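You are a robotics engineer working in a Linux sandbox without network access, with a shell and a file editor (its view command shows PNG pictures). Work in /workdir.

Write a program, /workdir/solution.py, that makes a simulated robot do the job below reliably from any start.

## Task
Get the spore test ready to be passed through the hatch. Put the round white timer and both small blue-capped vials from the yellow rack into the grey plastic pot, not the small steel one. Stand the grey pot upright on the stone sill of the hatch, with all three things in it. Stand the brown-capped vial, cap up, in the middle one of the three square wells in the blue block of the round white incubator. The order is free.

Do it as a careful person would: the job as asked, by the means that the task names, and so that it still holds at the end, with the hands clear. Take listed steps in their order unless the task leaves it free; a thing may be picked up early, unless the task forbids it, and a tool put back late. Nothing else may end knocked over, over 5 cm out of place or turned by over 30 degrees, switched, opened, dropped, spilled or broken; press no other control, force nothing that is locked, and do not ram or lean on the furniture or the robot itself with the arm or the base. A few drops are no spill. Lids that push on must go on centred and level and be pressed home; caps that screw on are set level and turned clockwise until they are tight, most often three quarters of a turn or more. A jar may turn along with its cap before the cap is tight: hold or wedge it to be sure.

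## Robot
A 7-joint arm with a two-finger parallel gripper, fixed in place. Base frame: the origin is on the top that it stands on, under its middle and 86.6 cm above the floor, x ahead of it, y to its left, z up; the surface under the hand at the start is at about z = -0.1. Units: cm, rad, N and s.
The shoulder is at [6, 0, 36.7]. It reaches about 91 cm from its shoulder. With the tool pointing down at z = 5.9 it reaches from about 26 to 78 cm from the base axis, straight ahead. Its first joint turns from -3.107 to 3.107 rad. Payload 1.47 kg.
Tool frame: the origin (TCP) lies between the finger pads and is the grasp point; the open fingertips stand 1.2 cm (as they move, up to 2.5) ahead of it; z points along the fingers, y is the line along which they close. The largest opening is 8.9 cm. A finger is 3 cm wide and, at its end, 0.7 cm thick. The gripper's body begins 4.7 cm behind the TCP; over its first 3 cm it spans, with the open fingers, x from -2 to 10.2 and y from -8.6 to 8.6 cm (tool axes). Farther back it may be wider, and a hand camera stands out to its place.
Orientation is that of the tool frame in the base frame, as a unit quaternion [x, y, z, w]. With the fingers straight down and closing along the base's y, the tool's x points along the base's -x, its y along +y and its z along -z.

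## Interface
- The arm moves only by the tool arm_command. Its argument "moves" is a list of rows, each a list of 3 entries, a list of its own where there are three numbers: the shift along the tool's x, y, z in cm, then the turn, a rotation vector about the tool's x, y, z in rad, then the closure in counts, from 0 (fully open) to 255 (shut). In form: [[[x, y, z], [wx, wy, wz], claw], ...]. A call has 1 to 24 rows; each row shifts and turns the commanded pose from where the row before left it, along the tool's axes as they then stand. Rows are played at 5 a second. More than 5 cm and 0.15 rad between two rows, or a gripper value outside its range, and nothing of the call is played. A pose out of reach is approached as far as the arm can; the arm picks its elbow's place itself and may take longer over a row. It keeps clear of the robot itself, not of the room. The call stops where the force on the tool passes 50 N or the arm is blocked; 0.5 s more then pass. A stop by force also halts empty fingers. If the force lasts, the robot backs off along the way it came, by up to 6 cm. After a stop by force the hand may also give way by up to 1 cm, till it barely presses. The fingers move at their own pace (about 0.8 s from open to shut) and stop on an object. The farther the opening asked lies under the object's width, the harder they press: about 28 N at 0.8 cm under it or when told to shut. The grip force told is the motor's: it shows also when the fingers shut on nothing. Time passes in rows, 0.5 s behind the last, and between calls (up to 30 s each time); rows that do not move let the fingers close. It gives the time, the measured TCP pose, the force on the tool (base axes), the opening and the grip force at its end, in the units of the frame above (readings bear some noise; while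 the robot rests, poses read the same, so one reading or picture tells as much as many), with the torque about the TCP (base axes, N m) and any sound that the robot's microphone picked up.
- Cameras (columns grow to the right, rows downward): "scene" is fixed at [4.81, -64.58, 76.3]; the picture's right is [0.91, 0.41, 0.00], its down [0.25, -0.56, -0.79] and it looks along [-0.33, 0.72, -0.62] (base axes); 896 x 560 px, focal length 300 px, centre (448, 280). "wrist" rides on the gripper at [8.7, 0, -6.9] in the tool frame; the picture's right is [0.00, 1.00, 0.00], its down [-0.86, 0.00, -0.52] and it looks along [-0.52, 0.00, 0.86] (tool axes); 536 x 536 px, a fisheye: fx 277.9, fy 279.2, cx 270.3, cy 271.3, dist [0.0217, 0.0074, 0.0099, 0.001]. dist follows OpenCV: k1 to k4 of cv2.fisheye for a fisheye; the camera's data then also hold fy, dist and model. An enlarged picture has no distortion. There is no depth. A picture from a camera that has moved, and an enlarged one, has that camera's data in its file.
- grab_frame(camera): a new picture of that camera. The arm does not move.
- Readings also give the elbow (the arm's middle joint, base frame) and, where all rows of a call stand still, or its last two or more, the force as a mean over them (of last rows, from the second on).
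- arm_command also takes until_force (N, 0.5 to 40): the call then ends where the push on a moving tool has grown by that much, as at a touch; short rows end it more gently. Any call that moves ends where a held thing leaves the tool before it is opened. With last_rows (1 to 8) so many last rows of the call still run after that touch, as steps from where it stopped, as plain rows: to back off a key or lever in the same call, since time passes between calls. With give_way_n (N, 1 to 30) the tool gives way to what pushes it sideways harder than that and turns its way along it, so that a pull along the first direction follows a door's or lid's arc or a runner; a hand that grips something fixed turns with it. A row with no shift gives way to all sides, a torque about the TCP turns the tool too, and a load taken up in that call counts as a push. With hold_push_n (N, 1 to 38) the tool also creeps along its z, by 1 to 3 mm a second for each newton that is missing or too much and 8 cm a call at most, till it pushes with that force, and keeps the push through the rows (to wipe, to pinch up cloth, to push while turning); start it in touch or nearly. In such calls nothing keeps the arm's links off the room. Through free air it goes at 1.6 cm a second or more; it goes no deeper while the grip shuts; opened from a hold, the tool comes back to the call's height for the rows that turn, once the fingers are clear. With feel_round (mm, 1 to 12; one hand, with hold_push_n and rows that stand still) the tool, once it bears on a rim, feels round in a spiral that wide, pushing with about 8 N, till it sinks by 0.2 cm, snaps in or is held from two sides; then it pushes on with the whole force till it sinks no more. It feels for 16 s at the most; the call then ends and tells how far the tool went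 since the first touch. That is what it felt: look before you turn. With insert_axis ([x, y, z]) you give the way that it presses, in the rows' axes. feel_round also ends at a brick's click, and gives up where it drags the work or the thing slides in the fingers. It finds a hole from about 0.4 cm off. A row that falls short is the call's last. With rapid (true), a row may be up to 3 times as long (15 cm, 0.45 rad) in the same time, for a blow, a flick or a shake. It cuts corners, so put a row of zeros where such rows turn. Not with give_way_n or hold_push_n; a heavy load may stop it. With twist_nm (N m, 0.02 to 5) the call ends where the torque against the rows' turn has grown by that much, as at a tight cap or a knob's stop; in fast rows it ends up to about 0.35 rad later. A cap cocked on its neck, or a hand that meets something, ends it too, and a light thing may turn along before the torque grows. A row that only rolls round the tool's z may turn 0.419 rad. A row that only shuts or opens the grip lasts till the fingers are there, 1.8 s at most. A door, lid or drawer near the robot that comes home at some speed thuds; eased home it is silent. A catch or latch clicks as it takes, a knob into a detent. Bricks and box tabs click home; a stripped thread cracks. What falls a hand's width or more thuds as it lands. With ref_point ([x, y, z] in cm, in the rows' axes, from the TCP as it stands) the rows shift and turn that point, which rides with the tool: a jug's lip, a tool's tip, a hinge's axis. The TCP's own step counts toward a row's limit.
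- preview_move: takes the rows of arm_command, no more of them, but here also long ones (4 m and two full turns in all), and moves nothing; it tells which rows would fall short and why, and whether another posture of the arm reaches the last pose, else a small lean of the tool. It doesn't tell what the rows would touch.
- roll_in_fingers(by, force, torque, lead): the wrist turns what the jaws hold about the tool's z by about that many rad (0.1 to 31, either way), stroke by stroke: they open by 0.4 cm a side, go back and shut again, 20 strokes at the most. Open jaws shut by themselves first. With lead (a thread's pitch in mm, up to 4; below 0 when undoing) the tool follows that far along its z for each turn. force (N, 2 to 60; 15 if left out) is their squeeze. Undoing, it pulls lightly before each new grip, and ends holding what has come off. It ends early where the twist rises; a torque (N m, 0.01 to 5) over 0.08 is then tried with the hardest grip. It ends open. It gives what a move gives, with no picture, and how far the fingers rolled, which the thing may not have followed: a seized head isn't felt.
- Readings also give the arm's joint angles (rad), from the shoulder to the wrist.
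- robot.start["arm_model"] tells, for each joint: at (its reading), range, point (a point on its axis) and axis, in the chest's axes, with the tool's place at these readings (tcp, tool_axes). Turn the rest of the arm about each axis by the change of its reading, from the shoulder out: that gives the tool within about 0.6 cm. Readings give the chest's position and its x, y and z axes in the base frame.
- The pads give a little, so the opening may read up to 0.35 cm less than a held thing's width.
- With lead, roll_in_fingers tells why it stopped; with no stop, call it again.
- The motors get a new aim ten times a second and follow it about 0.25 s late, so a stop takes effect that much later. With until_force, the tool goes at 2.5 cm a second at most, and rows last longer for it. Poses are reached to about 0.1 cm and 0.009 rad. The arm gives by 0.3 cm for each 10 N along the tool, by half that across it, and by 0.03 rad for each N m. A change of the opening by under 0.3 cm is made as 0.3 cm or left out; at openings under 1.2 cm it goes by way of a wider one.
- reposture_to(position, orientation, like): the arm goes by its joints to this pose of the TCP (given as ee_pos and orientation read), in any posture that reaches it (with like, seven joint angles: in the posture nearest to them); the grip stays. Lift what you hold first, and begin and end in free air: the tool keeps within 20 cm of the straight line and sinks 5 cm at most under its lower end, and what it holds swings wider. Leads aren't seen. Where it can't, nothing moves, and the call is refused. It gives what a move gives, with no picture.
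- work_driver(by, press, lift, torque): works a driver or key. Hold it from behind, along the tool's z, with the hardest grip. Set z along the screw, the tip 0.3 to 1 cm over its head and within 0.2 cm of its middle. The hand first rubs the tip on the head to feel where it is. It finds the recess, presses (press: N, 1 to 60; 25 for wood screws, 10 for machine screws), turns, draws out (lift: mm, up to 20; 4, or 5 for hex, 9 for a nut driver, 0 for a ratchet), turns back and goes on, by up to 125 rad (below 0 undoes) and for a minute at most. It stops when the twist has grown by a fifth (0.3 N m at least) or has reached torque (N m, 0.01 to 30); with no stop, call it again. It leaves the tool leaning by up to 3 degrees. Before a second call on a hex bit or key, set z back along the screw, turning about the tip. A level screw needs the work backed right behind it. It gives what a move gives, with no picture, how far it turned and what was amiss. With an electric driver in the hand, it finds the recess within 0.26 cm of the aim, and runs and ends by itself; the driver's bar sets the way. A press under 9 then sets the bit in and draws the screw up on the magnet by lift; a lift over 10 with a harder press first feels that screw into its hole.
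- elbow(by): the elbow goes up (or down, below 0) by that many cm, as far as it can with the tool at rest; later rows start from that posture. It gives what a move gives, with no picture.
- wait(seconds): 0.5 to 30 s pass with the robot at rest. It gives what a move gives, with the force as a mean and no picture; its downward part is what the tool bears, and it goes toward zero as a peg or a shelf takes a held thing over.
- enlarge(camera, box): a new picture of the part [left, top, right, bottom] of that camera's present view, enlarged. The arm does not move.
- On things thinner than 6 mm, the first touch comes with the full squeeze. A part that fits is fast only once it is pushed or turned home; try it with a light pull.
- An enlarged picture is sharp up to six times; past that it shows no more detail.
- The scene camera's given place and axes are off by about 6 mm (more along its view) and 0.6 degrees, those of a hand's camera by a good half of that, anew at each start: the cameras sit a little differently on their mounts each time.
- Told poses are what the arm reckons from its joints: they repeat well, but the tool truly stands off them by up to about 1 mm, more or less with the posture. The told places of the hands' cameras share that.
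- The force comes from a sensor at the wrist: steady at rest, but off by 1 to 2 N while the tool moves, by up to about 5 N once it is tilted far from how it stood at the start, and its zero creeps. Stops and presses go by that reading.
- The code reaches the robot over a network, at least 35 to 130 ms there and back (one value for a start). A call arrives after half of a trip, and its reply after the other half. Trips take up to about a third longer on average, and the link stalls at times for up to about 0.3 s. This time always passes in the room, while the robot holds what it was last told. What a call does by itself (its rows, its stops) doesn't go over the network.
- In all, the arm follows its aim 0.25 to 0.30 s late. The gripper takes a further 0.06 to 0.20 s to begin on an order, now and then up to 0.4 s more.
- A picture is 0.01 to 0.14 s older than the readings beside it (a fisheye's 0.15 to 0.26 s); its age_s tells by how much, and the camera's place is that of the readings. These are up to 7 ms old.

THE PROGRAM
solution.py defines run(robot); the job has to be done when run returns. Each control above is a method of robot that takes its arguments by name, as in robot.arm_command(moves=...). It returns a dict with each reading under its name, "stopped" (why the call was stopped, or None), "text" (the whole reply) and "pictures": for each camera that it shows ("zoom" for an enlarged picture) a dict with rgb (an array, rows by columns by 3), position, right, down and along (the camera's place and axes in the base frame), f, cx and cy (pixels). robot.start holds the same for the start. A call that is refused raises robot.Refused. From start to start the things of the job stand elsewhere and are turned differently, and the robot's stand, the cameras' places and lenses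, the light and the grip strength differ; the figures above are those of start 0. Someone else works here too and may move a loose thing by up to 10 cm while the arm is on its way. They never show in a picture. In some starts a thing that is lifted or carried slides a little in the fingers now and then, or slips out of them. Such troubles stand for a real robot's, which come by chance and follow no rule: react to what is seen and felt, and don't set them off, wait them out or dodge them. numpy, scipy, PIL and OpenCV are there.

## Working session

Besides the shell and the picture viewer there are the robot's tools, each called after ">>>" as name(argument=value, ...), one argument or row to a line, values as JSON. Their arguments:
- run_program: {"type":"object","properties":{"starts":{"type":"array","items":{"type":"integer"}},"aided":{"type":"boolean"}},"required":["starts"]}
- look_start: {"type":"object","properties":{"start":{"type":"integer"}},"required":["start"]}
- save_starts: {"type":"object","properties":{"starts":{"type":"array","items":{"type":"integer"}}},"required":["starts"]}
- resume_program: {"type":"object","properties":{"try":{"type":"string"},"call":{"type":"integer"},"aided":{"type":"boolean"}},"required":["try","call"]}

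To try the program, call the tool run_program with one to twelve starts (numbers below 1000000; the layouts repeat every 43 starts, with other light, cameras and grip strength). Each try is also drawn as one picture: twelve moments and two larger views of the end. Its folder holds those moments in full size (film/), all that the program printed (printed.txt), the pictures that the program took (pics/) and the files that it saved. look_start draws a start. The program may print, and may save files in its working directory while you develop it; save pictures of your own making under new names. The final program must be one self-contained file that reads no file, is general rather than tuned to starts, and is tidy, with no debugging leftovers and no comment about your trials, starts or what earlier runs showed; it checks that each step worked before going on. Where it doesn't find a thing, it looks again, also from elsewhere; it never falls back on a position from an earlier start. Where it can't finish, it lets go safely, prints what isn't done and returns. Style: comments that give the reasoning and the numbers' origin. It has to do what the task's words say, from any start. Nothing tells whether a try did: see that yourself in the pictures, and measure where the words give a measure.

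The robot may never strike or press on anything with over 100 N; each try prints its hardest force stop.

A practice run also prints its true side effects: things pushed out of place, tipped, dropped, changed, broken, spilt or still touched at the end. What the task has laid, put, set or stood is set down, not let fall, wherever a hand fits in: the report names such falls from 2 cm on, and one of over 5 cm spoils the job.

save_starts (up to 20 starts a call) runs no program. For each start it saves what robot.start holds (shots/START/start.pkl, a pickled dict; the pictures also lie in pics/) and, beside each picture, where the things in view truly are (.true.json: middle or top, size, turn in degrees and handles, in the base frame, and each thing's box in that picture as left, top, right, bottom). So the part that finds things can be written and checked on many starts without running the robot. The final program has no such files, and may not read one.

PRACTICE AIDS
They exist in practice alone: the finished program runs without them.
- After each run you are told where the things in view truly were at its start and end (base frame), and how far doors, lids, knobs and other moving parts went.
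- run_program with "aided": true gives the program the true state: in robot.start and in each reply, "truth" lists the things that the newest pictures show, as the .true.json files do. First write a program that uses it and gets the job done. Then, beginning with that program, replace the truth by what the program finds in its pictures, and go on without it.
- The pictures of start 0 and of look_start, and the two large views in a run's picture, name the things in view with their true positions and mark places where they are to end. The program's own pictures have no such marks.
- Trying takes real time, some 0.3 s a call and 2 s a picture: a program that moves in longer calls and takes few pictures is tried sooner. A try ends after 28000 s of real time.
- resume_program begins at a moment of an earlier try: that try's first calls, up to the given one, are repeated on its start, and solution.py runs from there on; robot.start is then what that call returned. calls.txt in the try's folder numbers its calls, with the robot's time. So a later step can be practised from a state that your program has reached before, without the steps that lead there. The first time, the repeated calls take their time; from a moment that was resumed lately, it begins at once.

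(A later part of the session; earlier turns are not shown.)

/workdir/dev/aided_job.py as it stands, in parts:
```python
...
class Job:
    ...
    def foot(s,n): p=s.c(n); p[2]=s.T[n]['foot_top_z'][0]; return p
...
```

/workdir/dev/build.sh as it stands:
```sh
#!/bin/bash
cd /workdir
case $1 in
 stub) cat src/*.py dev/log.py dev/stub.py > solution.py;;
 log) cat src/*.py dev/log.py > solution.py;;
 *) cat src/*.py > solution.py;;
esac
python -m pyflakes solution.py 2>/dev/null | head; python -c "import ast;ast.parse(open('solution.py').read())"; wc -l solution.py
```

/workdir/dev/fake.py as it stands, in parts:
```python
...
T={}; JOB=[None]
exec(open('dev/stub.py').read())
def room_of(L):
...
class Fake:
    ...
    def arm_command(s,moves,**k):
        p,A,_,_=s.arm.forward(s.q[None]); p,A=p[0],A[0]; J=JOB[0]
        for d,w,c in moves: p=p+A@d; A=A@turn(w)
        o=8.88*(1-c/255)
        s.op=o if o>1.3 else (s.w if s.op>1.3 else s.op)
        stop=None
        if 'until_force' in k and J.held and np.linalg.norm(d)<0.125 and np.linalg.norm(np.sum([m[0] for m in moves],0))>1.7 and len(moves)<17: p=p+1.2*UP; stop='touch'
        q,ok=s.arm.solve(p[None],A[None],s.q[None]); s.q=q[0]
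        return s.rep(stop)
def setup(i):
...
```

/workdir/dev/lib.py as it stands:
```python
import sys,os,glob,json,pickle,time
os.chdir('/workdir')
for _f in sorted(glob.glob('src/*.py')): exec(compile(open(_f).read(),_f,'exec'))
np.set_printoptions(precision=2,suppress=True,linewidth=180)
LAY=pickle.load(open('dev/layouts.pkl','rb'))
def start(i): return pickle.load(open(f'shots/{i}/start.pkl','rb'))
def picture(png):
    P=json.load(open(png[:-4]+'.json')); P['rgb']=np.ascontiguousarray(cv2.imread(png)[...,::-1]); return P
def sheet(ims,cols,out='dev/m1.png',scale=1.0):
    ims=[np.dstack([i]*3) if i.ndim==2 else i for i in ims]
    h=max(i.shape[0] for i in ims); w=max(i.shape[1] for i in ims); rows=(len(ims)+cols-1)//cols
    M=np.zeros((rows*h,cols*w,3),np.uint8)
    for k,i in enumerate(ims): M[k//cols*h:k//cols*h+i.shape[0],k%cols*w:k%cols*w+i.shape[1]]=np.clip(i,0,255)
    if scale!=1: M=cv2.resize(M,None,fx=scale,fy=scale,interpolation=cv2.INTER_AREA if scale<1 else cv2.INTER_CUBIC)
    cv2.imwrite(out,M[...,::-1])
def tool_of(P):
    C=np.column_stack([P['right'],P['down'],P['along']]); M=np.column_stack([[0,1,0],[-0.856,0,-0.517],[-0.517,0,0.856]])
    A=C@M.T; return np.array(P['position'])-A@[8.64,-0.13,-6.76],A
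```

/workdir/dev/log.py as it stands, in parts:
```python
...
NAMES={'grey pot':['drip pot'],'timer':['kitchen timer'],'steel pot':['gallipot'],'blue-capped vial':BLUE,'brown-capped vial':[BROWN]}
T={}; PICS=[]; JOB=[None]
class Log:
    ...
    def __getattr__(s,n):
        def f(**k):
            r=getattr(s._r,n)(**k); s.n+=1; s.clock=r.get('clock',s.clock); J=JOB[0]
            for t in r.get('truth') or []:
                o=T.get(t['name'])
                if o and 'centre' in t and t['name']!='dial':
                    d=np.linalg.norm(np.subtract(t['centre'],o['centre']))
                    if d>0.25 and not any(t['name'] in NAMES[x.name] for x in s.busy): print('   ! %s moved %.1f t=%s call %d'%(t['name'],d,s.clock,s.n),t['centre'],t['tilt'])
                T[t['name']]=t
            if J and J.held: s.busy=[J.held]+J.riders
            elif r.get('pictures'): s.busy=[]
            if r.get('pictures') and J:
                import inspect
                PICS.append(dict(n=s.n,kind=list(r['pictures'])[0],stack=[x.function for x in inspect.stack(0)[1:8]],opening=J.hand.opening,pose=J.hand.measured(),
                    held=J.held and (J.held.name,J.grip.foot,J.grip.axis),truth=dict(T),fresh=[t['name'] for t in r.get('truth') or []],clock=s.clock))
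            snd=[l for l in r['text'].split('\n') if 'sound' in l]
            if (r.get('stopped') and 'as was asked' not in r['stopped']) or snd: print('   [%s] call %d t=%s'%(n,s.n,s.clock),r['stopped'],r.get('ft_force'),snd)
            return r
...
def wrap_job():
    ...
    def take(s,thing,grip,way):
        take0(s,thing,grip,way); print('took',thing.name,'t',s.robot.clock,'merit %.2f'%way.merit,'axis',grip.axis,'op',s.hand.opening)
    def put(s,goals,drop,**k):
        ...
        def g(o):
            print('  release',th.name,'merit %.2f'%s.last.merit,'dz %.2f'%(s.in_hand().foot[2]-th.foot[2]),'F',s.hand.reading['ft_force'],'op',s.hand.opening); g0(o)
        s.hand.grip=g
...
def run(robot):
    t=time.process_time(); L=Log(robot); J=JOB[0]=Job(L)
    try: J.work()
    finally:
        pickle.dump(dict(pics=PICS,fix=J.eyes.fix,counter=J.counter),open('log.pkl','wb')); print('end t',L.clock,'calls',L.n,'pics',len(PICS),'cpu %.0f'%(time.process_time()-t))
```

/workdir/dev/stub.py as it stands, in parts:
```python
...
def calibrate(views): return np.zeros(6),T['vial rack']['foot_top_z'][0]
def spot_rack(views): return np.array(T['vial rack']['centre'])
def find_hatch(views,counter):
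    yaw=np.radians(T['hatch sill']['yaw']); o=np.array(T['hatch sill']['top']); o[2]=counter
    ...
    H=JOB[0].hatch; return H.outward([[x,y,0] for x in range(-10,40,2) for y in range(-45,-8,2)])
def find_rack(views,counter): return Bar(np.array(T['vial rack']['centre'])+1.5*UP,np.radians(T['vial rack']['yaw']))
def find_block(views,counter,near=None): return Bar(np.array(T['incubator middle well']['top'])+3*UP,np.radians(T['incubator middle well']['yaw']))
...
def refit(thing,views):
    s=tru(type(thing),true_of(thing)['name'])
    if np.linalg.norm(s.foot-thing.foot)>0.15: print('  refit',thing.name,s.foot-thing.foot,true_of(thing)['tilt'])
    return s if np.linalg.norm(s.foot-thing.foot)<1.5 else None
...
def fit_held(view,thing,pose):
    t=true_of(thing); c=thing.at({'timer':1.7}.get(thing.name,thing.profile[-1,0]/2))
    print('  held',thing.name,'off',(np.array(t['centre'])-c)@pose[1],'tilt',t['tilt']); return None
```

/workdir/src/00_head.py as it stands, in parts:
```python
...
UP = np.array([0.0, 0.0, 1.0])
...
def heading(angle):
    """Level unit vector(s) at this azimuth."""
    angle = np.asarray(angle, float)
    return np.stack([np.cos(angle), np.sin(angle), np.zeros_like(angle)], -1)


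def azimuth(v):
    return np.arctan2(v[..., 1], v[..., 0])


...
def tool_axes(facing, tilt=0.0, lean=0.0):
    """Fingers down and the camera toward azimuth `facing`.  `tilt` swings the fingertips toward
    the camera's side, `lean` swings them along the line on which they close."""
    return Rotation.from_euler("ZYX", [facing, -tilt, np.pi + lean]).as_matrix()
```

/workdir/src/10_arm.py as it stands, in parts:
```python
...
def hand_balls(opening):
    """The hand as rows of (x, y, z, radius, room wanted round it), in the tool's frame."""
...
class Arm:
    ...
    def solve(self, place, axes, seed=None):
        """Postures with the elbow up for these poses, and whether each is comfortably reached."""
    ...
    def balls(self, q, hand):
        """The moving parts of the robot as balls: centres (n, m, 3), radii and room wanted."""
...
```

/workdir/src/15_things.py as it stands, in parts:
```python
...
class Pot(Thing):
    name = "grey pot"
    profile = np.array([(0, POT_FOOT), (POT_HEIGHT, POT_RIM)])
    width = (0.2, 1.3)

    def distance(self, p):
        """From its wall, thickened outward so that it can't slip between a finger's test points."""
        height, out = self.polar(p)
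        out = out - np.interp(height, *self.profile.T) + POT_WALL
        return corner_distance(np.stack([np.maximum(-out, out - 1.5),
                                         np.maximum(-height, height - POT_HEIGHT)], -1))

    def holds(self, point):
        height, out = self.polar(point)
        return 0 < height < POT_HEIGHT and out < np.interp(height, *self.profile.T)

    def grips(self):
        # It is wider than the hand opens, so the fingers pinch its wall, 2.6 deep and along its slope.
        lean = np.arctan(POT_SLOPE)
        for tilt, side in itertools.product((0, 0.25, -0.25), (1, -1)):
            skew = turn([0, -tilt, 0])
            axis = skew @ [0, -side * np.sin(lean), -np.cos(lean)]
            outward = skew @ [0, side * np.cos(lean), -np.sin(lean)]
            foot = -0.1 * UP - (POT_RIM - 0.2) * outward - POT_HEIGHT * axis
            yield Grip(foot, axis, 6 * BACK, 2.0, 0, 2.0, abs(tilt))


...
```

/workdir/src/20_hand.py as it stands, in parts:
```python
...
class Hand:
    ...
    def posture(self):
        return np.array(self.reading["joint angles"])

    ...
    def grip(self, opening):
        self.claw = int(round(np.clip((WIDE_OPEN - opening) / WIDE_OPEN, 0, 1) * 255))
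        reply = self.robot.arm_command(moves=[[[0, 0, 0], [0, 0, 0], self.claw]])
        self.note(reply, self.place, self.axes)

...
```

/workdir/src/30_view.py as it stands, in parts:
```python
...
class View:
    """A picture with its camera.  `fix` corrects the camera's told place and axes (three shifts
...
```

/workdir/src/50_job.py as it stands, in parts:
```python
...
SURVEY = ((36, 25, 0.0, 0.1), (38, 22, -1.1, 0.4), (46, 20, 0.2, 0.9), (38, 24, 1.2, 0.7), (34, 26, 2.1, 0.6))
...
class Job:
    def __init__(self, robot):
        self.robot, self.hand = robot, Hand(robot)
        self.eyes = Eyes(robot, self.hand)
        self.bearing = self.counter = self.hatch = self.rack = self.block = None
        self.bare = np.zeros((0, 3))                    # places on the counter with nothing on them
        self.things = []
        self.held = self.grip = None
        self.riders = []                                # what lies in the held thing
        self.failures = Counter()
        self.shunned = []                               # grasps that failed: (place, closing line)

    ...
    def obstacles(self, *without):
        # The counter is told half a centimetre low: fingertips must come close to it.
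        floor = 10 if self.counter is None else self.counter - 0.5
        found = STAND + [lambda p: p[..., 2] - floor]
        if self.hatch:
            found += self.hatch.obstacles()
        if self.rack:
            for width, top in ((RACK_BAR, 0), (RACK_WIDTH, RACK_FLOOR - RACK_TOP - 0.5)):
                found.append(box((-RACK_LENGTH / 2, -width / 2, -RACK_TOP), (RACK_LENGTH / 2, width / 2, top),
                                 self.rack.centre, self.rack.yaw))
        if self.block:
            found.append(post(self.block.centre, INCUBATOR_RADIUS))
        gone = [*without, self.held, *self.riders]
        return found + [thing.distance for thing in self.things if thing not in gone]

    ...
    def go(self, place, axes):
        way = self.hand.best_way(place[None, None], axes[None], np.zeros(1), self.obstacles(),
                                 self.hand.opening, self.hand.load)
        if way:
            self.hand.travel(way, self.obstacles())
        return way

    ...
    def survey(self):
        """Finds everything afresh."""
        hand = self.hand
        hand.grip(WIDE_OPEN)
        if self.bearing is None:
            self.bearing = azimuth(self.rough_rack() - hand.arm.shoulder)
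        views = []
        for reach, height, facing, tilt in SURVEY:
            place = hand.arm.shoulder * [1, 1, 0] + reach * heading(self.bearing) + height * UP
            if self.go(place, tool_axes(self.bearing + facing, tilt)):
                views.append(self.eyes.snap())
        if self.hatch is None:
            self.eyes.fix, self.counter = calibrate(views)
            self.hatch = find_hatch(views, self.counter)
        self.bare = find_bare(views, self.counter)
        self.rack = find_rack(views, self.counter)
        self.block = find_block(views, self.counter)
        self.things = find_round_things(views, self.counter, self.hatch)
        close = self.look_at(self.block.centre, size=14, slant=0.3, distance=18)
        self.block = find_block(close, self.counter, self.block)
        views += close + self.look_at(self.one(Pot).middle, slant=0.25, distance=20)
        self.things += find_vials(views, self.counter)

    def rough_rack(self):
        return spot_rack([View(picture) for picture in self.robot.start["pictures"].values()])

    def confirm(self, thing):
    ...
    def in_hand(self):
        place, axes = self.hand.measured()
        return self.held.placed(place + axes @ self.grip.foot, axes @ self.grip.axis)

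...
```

```bash
cd /workdir; python - <<'E'
s=open('src/50_job.py').read()
s=s.replace('''        if self.hatch:
            found += self.hatch.obstacles()
''','''        found += self.hatch.obstacles() if self.hatch else self.corridor
''')
s=s.replace('''        if self.bearing is None:
            self.bearing = azimuth(self.rough_rack() - hand.arm.shoulder)
''','''        if self.bearing is None:
            self.get_bearings()
''')
s=s.replace('''    def rough_rack(self):
        return spot_rack([View(picture) for picture in self.robot.start["pictures"].values()])
''','''    def get_bearings(self):
        """The rack lies along the counter.  Until the walls are found, the arm strays no farther
        to either side of that line than it already is, or than the survey needs."""
        hand = self.hand
        rack = find_rack([View(picture) for picture in self.robot.start["pictures"].values()], 0)
        self.bearing = azimuth(rack.centre - hand.arm.shoulder)
        centres, radii, wanted = hand.arm.balls(hand.posture[None], hand_balls(hand.opening))
        for side in heading(rack.yaw + np.array([0.5, -0.5]) * np.pi):
            limit = max((centres @ side + radii + wanted).max(), hand.arm.shoulder @ side + 26)
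            self.corridor.append(lambda p, side=side, limit=limit: limit - p @ side)
''')
s=s.replace('''        self.bare = np.zeros((0, 3)) ''','''        self.corridor = []                              # stands in for the walls until they are found
        self.bare = np.zeros((0, 3)) ''')
open('src/50_job.py','w').write(s)
s=open('dev/stub.py').read()
s=s.replace("def spot_rack(views): return np.array(T['vial rack']['centre'])\n","find_rack0=find_rack\n")
s=s.replace("def find_rack(views,counter): return Bar","def find_rack(views,counter): return find_rack0(views,counter) if JOB[0].bearing is None else Bar")
open('dev/stub.py','w').write(s)
s=open('dev/fake.py').read()
s=s.replace("q,ok=s.arm.solve(p[None],A[None],s.q[None]); s.q=q[0]","if np.any([m[0] for m in moves]): s.q=s.arm.solve(p[None],A[None],s.q[None])[0][0]")
open('dev/fake.py','w').write(s)
E
cat > dev/t8.py <<'E'
exec(open('/workdir/dev/fake.py').read().split("if __name__")[0])
for i in range(60):
    R,J=setup(i); J.get_bearings(); h=J.hand; ok=[]
    for reach,height,facing,tilt in SURVEY:
        try: ok.append(bool(J.go(h.arm.shoulder*[1,1,0]+reach*heading(J.bearing)+height*UP,tool_axes(J.bearing+facing,tilt))))
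        except Trouble: ok.append('T')
    g=[float(x) for x in R.gaps[0].split('/')+R.gaps[1:]]
    if ok!=[True]*5 or len(R.gaps)>5 or min(g)<min(g[0],10): print(i,ok,R.gaps)
E
python dev/t8.py; dev/build.sh stub
```

```text
1 [True, True, True, False, True] ['20/17', '17', '18', '15', '15']
2 [True, True, True, True, True] ['-3/-3', '21', '21', '22', '22', '22']
8 [True, True, True, True, True] ['16/16', '17', '18', '15', '15', '19']
9 [True, True, True, True, True] ['2/2', '9', '27', '26', '27', '27']
11 [True, True, True, True, True] ['4/4', '18', '19', '16', '16', '20']
13 [True, True, True, True, True] ['2/2', '20', '20', '20', '18', '18', '21']
19 [True, True, True, True, True] ['4/3', '3', '5', '13', '21', '22', '23', '23']
22 [True, True, True, True, True] ['6/6', '20', '21', '21', '21', '22']
24 [True, True, True, False, True] ['15/15', '18', '18', '16', '16']
26 [True, True, True, True, True] ['-2/-2', '17', '18', '15', '15', '19']
27 [True, True, True, True, True] ['6/6', '17', '18', '15', '15', '19']
29 [True, True, True, True, True] ['-1/-1', '21', '22', '23', '23', '23']
31 [True, True, True, True, True] ['-2/-2', '23', '23', '24', '24', '24']
33 [True, True, True, True, True] ['20/20', '22', '22', '23', '23', '23']
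34 [True, True, True, True, True] ['4/4', '23', '23', '24', '24', '24']
37 [True, True, True, True, True] ['-1/-1', '21', '22', '23', '23', '23']
40 [True, True, True, True, True] ['3/3', '5', '19', '20', '17', '17', '21']
42 [True, True, True, False, False] ['14/13', '13', '14']
44 [True, True, True, False, True] ['6/6', '17', '18', '15', '15']
46 [True, True, True, True, True] ['14/14', '19', '20', '17', '17', '21']
47 [True, True, True, True, True] ['20/20', '21', '21', '22', '22', '22']
48 [True, True, True, True, True] ['22/19', '19', '20', '17', '17', '21']
50 [True, True, True, False, True] ['8/8', '16', '17', '15', '15']
51 [True, True, True, True, True] ['13/13', '17', '18', '15', '15', '19']
54 [True, True, True, True, True] ['7/7', '18', '19', '16', '16', '20']
57 [True, True, True, True, True] ['7/7', '22', '22', '23', '23', '23']
59 [True, True, True, True, True] ['10/10', '30', '27', '27', '31', '31']
1100 solution.py
```

```bash
cd /workdir; sed -i 's/hand.arm.shoulder @ side + 26)/rack.centre @ side + 31)/' src/50_job.py; python dev/t8.py; dev/build.sh stub
```

```text
9 [True, True, True, True, True] ['2/2', '9', '16', '27', '26', '27', '27']
13 [True, True, True, True, True] ['2/2', '20', '20', '20', '21', '21']
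19 [True, True, True, True, True] ['4/4', '5', '13', '21', '22', '23', '23']
59 [True, True, True, True, True] ['10/10', '30', '27', '27', '31', '31']
1100 solution.py
```

>>> run_program(
  starts=[0,1],
  aided=true,
)

```text
start 0: the program ran to its end; ended at 256 s after 183 calls; force stops 0; side effects: none; picture: runs/011_start0/film.png
truly, at the start (base frame, cm): kitchen timer middle [41.3, -9.9, 1.6], turned -23.0 degrees; drip pot middle [41.4, 25.1, 2.9], turned -12.0 degrees; blue-capped control spore vial middle [51.2, 0.4, 3.3], turned 1.0 degrees; blue-capped processed spore vial middle [55.4, 0.5, 3.3], turned 1.0 degrees; brown-capped processed spore vial middle [47.0, 0.3, 3.3], turned 1.0 degrees; incubator middle well top [82.9, 17.2, 3.9], turned 1.0 degrees; vial rack middle [53.3, 0.4, 1.4], turned 1.0 degrees; gallipot middle [59.7, 24.6, 2.1], turned 1.0 degrees; dial middle [41.3, -9.9, 4.6], turned to 0.0 degrees (shut 0.0, open 355.0)
truly, at the end (base frame, cm): kitchen timer middle [30.1, 50.1, 9.8], turned 37.0 degrees; drip pot middle [29.2, 49.2, 10.7], turned 4.0 degrees; blue-capped control spore vial middle [28.7, 46.3, 8.6], turned -88.0 degrees; blue-capped processed spore vial middle [26.1, 49.7, 8.6], turned -5.0 degrees; hatch sill top [7.1, 49.3, 7.7], turned 1.0 degrees; brown-capped processed spore vial middle [82.8, 17.2, 6.7], turned 17.0 degrees; incubator middle well top [82.9, 17.2, 3.9], turned 1.0 degrees; dial middle [30.1, 50.1, 12.8], turned to 0.6 degrees (shut 0.0, open 355.0); gallipot middle [59.7, 24.6, 2.1], turned 1.0 degrees
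truly, parts that move: dial turns from 0 (shut) to 355 (open) degrees: 0 at the start, 0 to 0.6 on the way, 0.6 at the end
   ! brown-capped processed spore vial moved 0.6 t=55.1 call 42 [47.0, 0.3, 3.9] 0
took brown-capped vial t 56.9 merit 0.95 axis [ 0.64  0.   -0.76] op 1.23
  held brown-capped vial off [-0.04  0.01  0.07] tilt 0
  release brown-capped vial merit 0.95 dz 0.05 F [-0.2, -0.3, 0.7] op 1.23
   ! kitchen timer moved 0.5 t=90.2 call 65 [41.2, -9.9, 2.1] 0
took timer t 92.1 merit 0.97 axis [ 0.  0. -1.] op 6.13
  held timer off [-0.03 -0.03  0.51] tilt 0
  release timer merit 0.69 dz 0.60 F [-0.1, -0.2, -1.5] op 6.13
   ! blue-capped control spore vial moved 0.6 t=131.4 call 92 [51.2, 0.4, 3.9] 0
took blue-capped vial t 133.2 merit 0.97 axis [ 0.  0. -1.] op 1.23
  held blue-capped vial off [ 0.09 -0.01  0.07] tilt 0
  release blue-capped vial merit 0.24 dz 0.04 F [-0.2, -0.3, 0.3] op 1.23
   ! blue-capped processed spore vial moved 0.5 t=169.4 call 119 [55.4, 0.5, 3.8] 0
took blue-capped vial t 171.2 merit 0.98 axis [ 0.  0. -1.] op 1.23
  held blue-capped vial off [-0.04 -0.03 -0.  ] tilt 0
  release blue-capped vial merit 0.28 dz 0.41 F [-0.1, 0.2, 0.7] op 1.2
   ! kitchen timer moved 0.6 t=197.7 call 140 [42.5, 25.6, 2.6] 1
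   ! drip pot moved 0.6 t=197.7 call 140 [41.4, 24.9, 3.5] 1
   ! blue-capped control spore vial moved 0.6 t=197.7 call 140 [39.2, 22.3, 3.7] 1
   ! blue-capped processed spore vial moved 0.6 t=197.7 call 140 [37.9, 24.3, 3.7] 1
took grey pot t 199.7 merit 0.93 axis [ 0.   -0.22 -0.98] op 0.87
  held grey pot off [-0.12  0.24 -0.24] tilt 1
  release grey pot merit 0.94 dz -0.04 F [0.0, -0.1, -2.0] op 0.87
  refit grey pot [ 0.1  -0.18  0.  ] 0
end t 255.6 calls 183 pics 43 cpu 9

start 1: the program ran to its end; ended at 261 s after 184 calls; force stops 0; side effects: none; picture: runs/011_start1/film.png
truly, at the start (base frame, cm): kitchen timer middle [10.9, -41.4, 1.6], turned 53.0 degrees; drip pot middle [30.3, -5.6, 2.9], turned -143.0 degrees; blue-capped control spore vial middle [29.2, -39.6, 3.3], turned -46.0 degrees; blue-capped processed spore vial middle [32.1, -42.6, 3.3], turned -46.0 degrees; hatch sill top [35.7, 26.0, 7.7], turned -46.0 degrees; brown-capped processed spore vial middle [26.3, -36.5, 3.3], turned -46.0 degrees; incubator middle well top [62.9, -51.8, 3.9], turned -46.0 degrees; vial rack middle [30.6, -41.1, 1.4], turned -46.0 degrees; dial middle [10.9, -41.4, 4.7], turned to 0.0 degrees (shut 0.0, open 355.0)
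truly, at the end (base frame, cm): kitchen timer middle [51.6, 9.2, 9.8], turned 113.0 degrees; drip pot middle [50.6, 9.7, 10.7], turned -142.0 degrees; blue-capped control spore vial middle [48.1, 9.5, 8.6], turned 177.0 degrees; blue-capped processed spore vial middle [47.2, 9.4, 9.2], turned 27.0 degrees; hatch sill top [35.7, 26.0, 7.7], turned -46.0 degrees; brown-capped processed spore vial middle [62.9, -51.8, 6.7], turned -31.0 degrees; incubator middle well top [62.9, -51.8, 3.9], turned -46.0 degrees; dial middle [51.6, 9.2, 12.9], turned to 0.0 degrees (shut 0.0, open 355.0); gallipot middle [52.8, -29.6, 2.1], turned -46.0 degrees
truly, parts that move: dial turns from 0 (shut) to 355 (open) degrees: 0 at the start, 0 to 0 on the way, 0 at the end
   ! brown-capped processed spore vial moved 0.6 t=59.1 call 43 [26.3, -36.5, 3.9] 0
took brown-capped vial t 60.9 merit 0.95 axis [ 0.64  0.   -0.76] op 1.2
  held brown-capped vial off [-0.01  0.01  0.  ] tilt 0
  release brown-capped vial merit 0.95 dz 0.01 F [-0.4, 0.1, 0.7] op 1.2
   ! kitchen timer moved 0.5 t=93.6 call 66 [10.9, -41.4, 2.1] 0
took timer t 95.4 merit 0.97 axis [ 0.  0. -1.] op 6.19
  held timer off [ 0.04 -0.01 -0.01] tilt 0
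  release timer merit 0.68 dz 0.10 F [0.3, -0.2, -1.7] op 6.19
   ! blue-capped control spore vial moved 0.6 t=133.6 call 93 [29.2, -39.6, 3.9] 0
took blue-capped vial t 135.4 merit 0.98 axis [ 0.3   0.   -0.96] op 1.2
  held blue-capped vial off [-0.06  0.   -0.07] tilt 0
  release blue-capped vial merit -0.07 dz 0.00 F [0.4, 0.0, 0.3] op 1.2
   ! blue-capped processed spore vial moved 0.6 t=176.9 call 121 [32.1, -42.6, 3.9] 1
took blue-capped vial t 178.7 merit 0.96 axis [-0.3   0.   -0.96] op 1.2
  held blue-capped vial off [-0.03  0.01 -0.05] tilt 1
  release blue-capped vial merit 0.06 dz 0.43 F [0.2, -0.2, 0.8] op 1.2
  refit blue-capped vial [ 0.15 -0.01  0.05] 0
   ! drip pot moved 0.4 t=203.8 call 141 [30.1, -5.9, 3.0] 1
   ! blue-capped control spore vial moved 3.8 t=203.8 call 141 [27.5, -6.0, 0.9] 90
   ! blue-capped processed spore vial moved 1.9 t=203.8 call 141 [26.7, -6.1, 1.6] 75
   ! kitchen timer moved 0.7 t=204.9 call 142 [31.2, -6.4, 2.8] 1
   ! drip pot moved 0.7 t=204.9 call 142 [30.2, -5.9, 3.7] 1
   ! blue-capped control spore vial moved 0.7 t=204.9 call 142 [27.5, -6.0, 1.6] 90
   ! blue-capped processed spore vial moved 0.7 t=204.9 call 142 [26.7, -6.1, 2.3] 75
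took grey pot t 206.7 merit 0.91 axis [ 0.   -0.22 -0.98] op 0.27
  held grey pot off [-0.1   0.3  -0.24] tilt 2
  release grey pot merit 0.93 dz -0.05 F [0.0, 0.0, -2.4] op 0.27
  refit grey pot [-0.17 -0.27  0.  ] 0
end t 261.2 calls 184 pics 43 cpu 9
```

View /workdir/runs/011_start1/film.png

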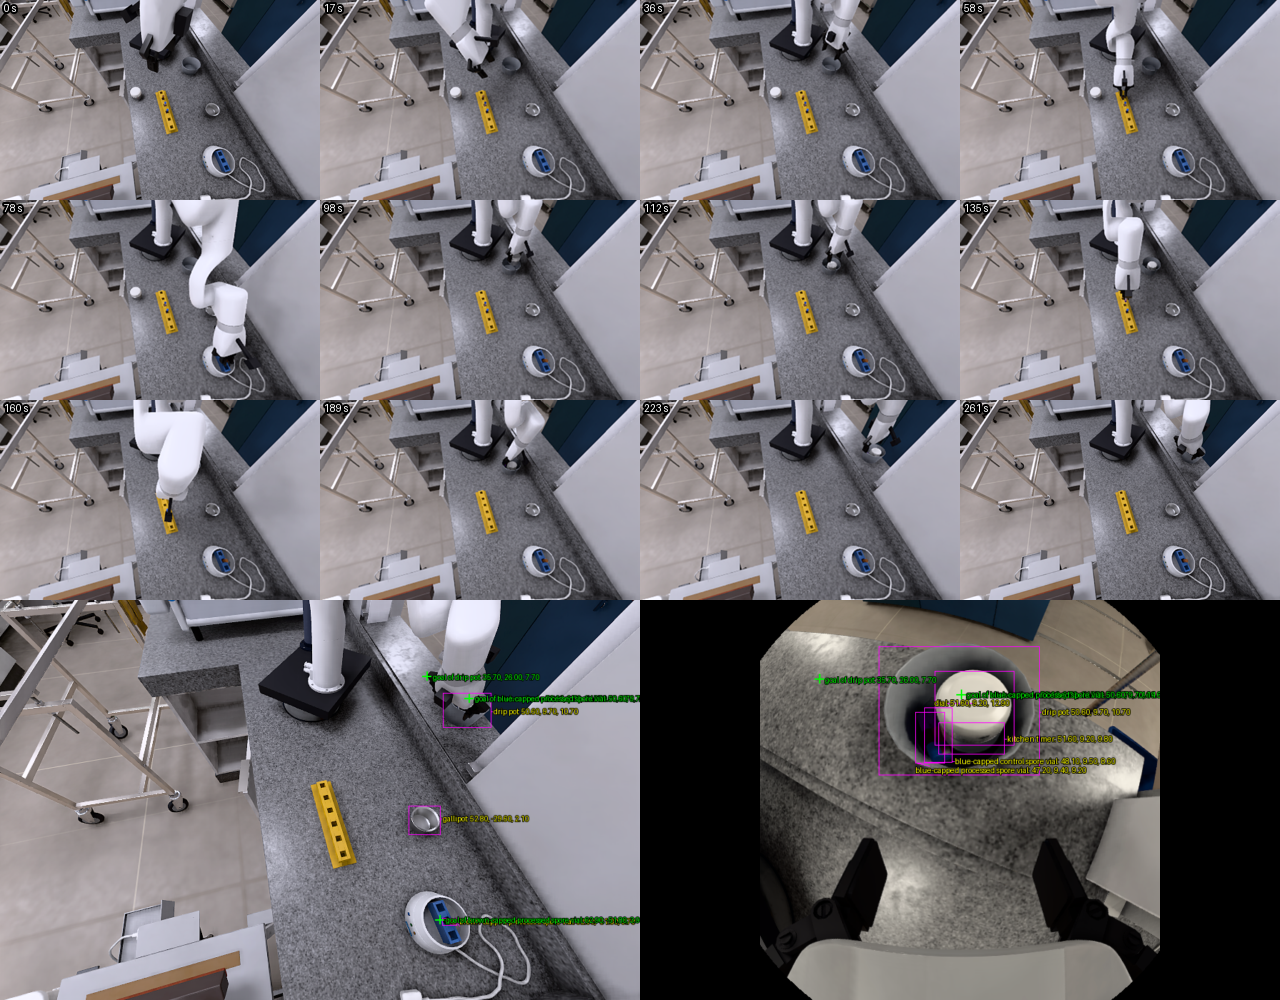

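```bash
cd /workdir; python - <<'E'
s=open('dev/log.py').read()
s=s.replace("            if J and J.held: s.busy=[J.held]+J.riders\n            elif r.get('pictures'): s.busy=[]\n","            if J and not J.held and r.get('pictures'): s.busy=[]\n")
s=s.replace("            for t in r.get('truth') or []:\n","            if J and J.held: s.busy=[J.held]+J.riders\n            for t in r.get('truth') or []:\n")
s=s.replace("if d>0.25 and not","if d>0.5 and not ('blue' in t['name'] and np.hypot(*np.subtract(t['centre'],T['drip pot']['centre'])[:2])<6) and not")
s=s.replace("take0(s,thing,grip,way); print('took',thing.name,'t',s.robot.clock,'merit %.2f'%way.merit,'axis',grip.axis,'op',s.hand.opening)","take0(s,thing,grip,way); SUM.append('%s op%.2f'%(thing.name[:5],s.hand.opening))")
s=s.replace("print('  release',th.name,'merit %.2f'%s.last.merit,'dz %.2f'%(s.in_hand().foot[2]-th.foot[2]),'F',s.hand.reading['ft_force'],'op',s.hand.opening); g0(o)","SUM.append('dz%.2f;'%(s.in_hand().foot[2]-th.foot[2])); g0(o)")
s=s.replace("T={}; PICS=[];","T={}; SUM=[]; PICS=[];").replace("print('end t',","print(*SUM,'end t',")
open('dev/log.py','w').write(s)
s=open('dev/stub.py').read()
s=s.replace("    print('  held',thing.name,'off',(np.array(t['centre'])-c)@pose[1],'tilt',t['tilt']); return None","    d=(np.array(t['centre'])-c)@pose[1]\n    if np.linalg.norm(d)>(0.5 if thing.name=='grey pot' else 0.2) or t['tilt']>2: print('  held',thing.name,'off',d,'tilt',t['tilt'])\n    return None")
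s=s.replace("np.linalg.norm(s.foot-thing.foot)>0.15","np.linalg.norm(s.foot-thing.foot)>0.45")
open('dev/stub.py','w').write(s)
E
sed -i 's/    width = (0.2, 1.3)/    width = (0.1, 1.3)/' src/15_things.py; dev/build.sh stub
```

```text
1102 solution.py
```

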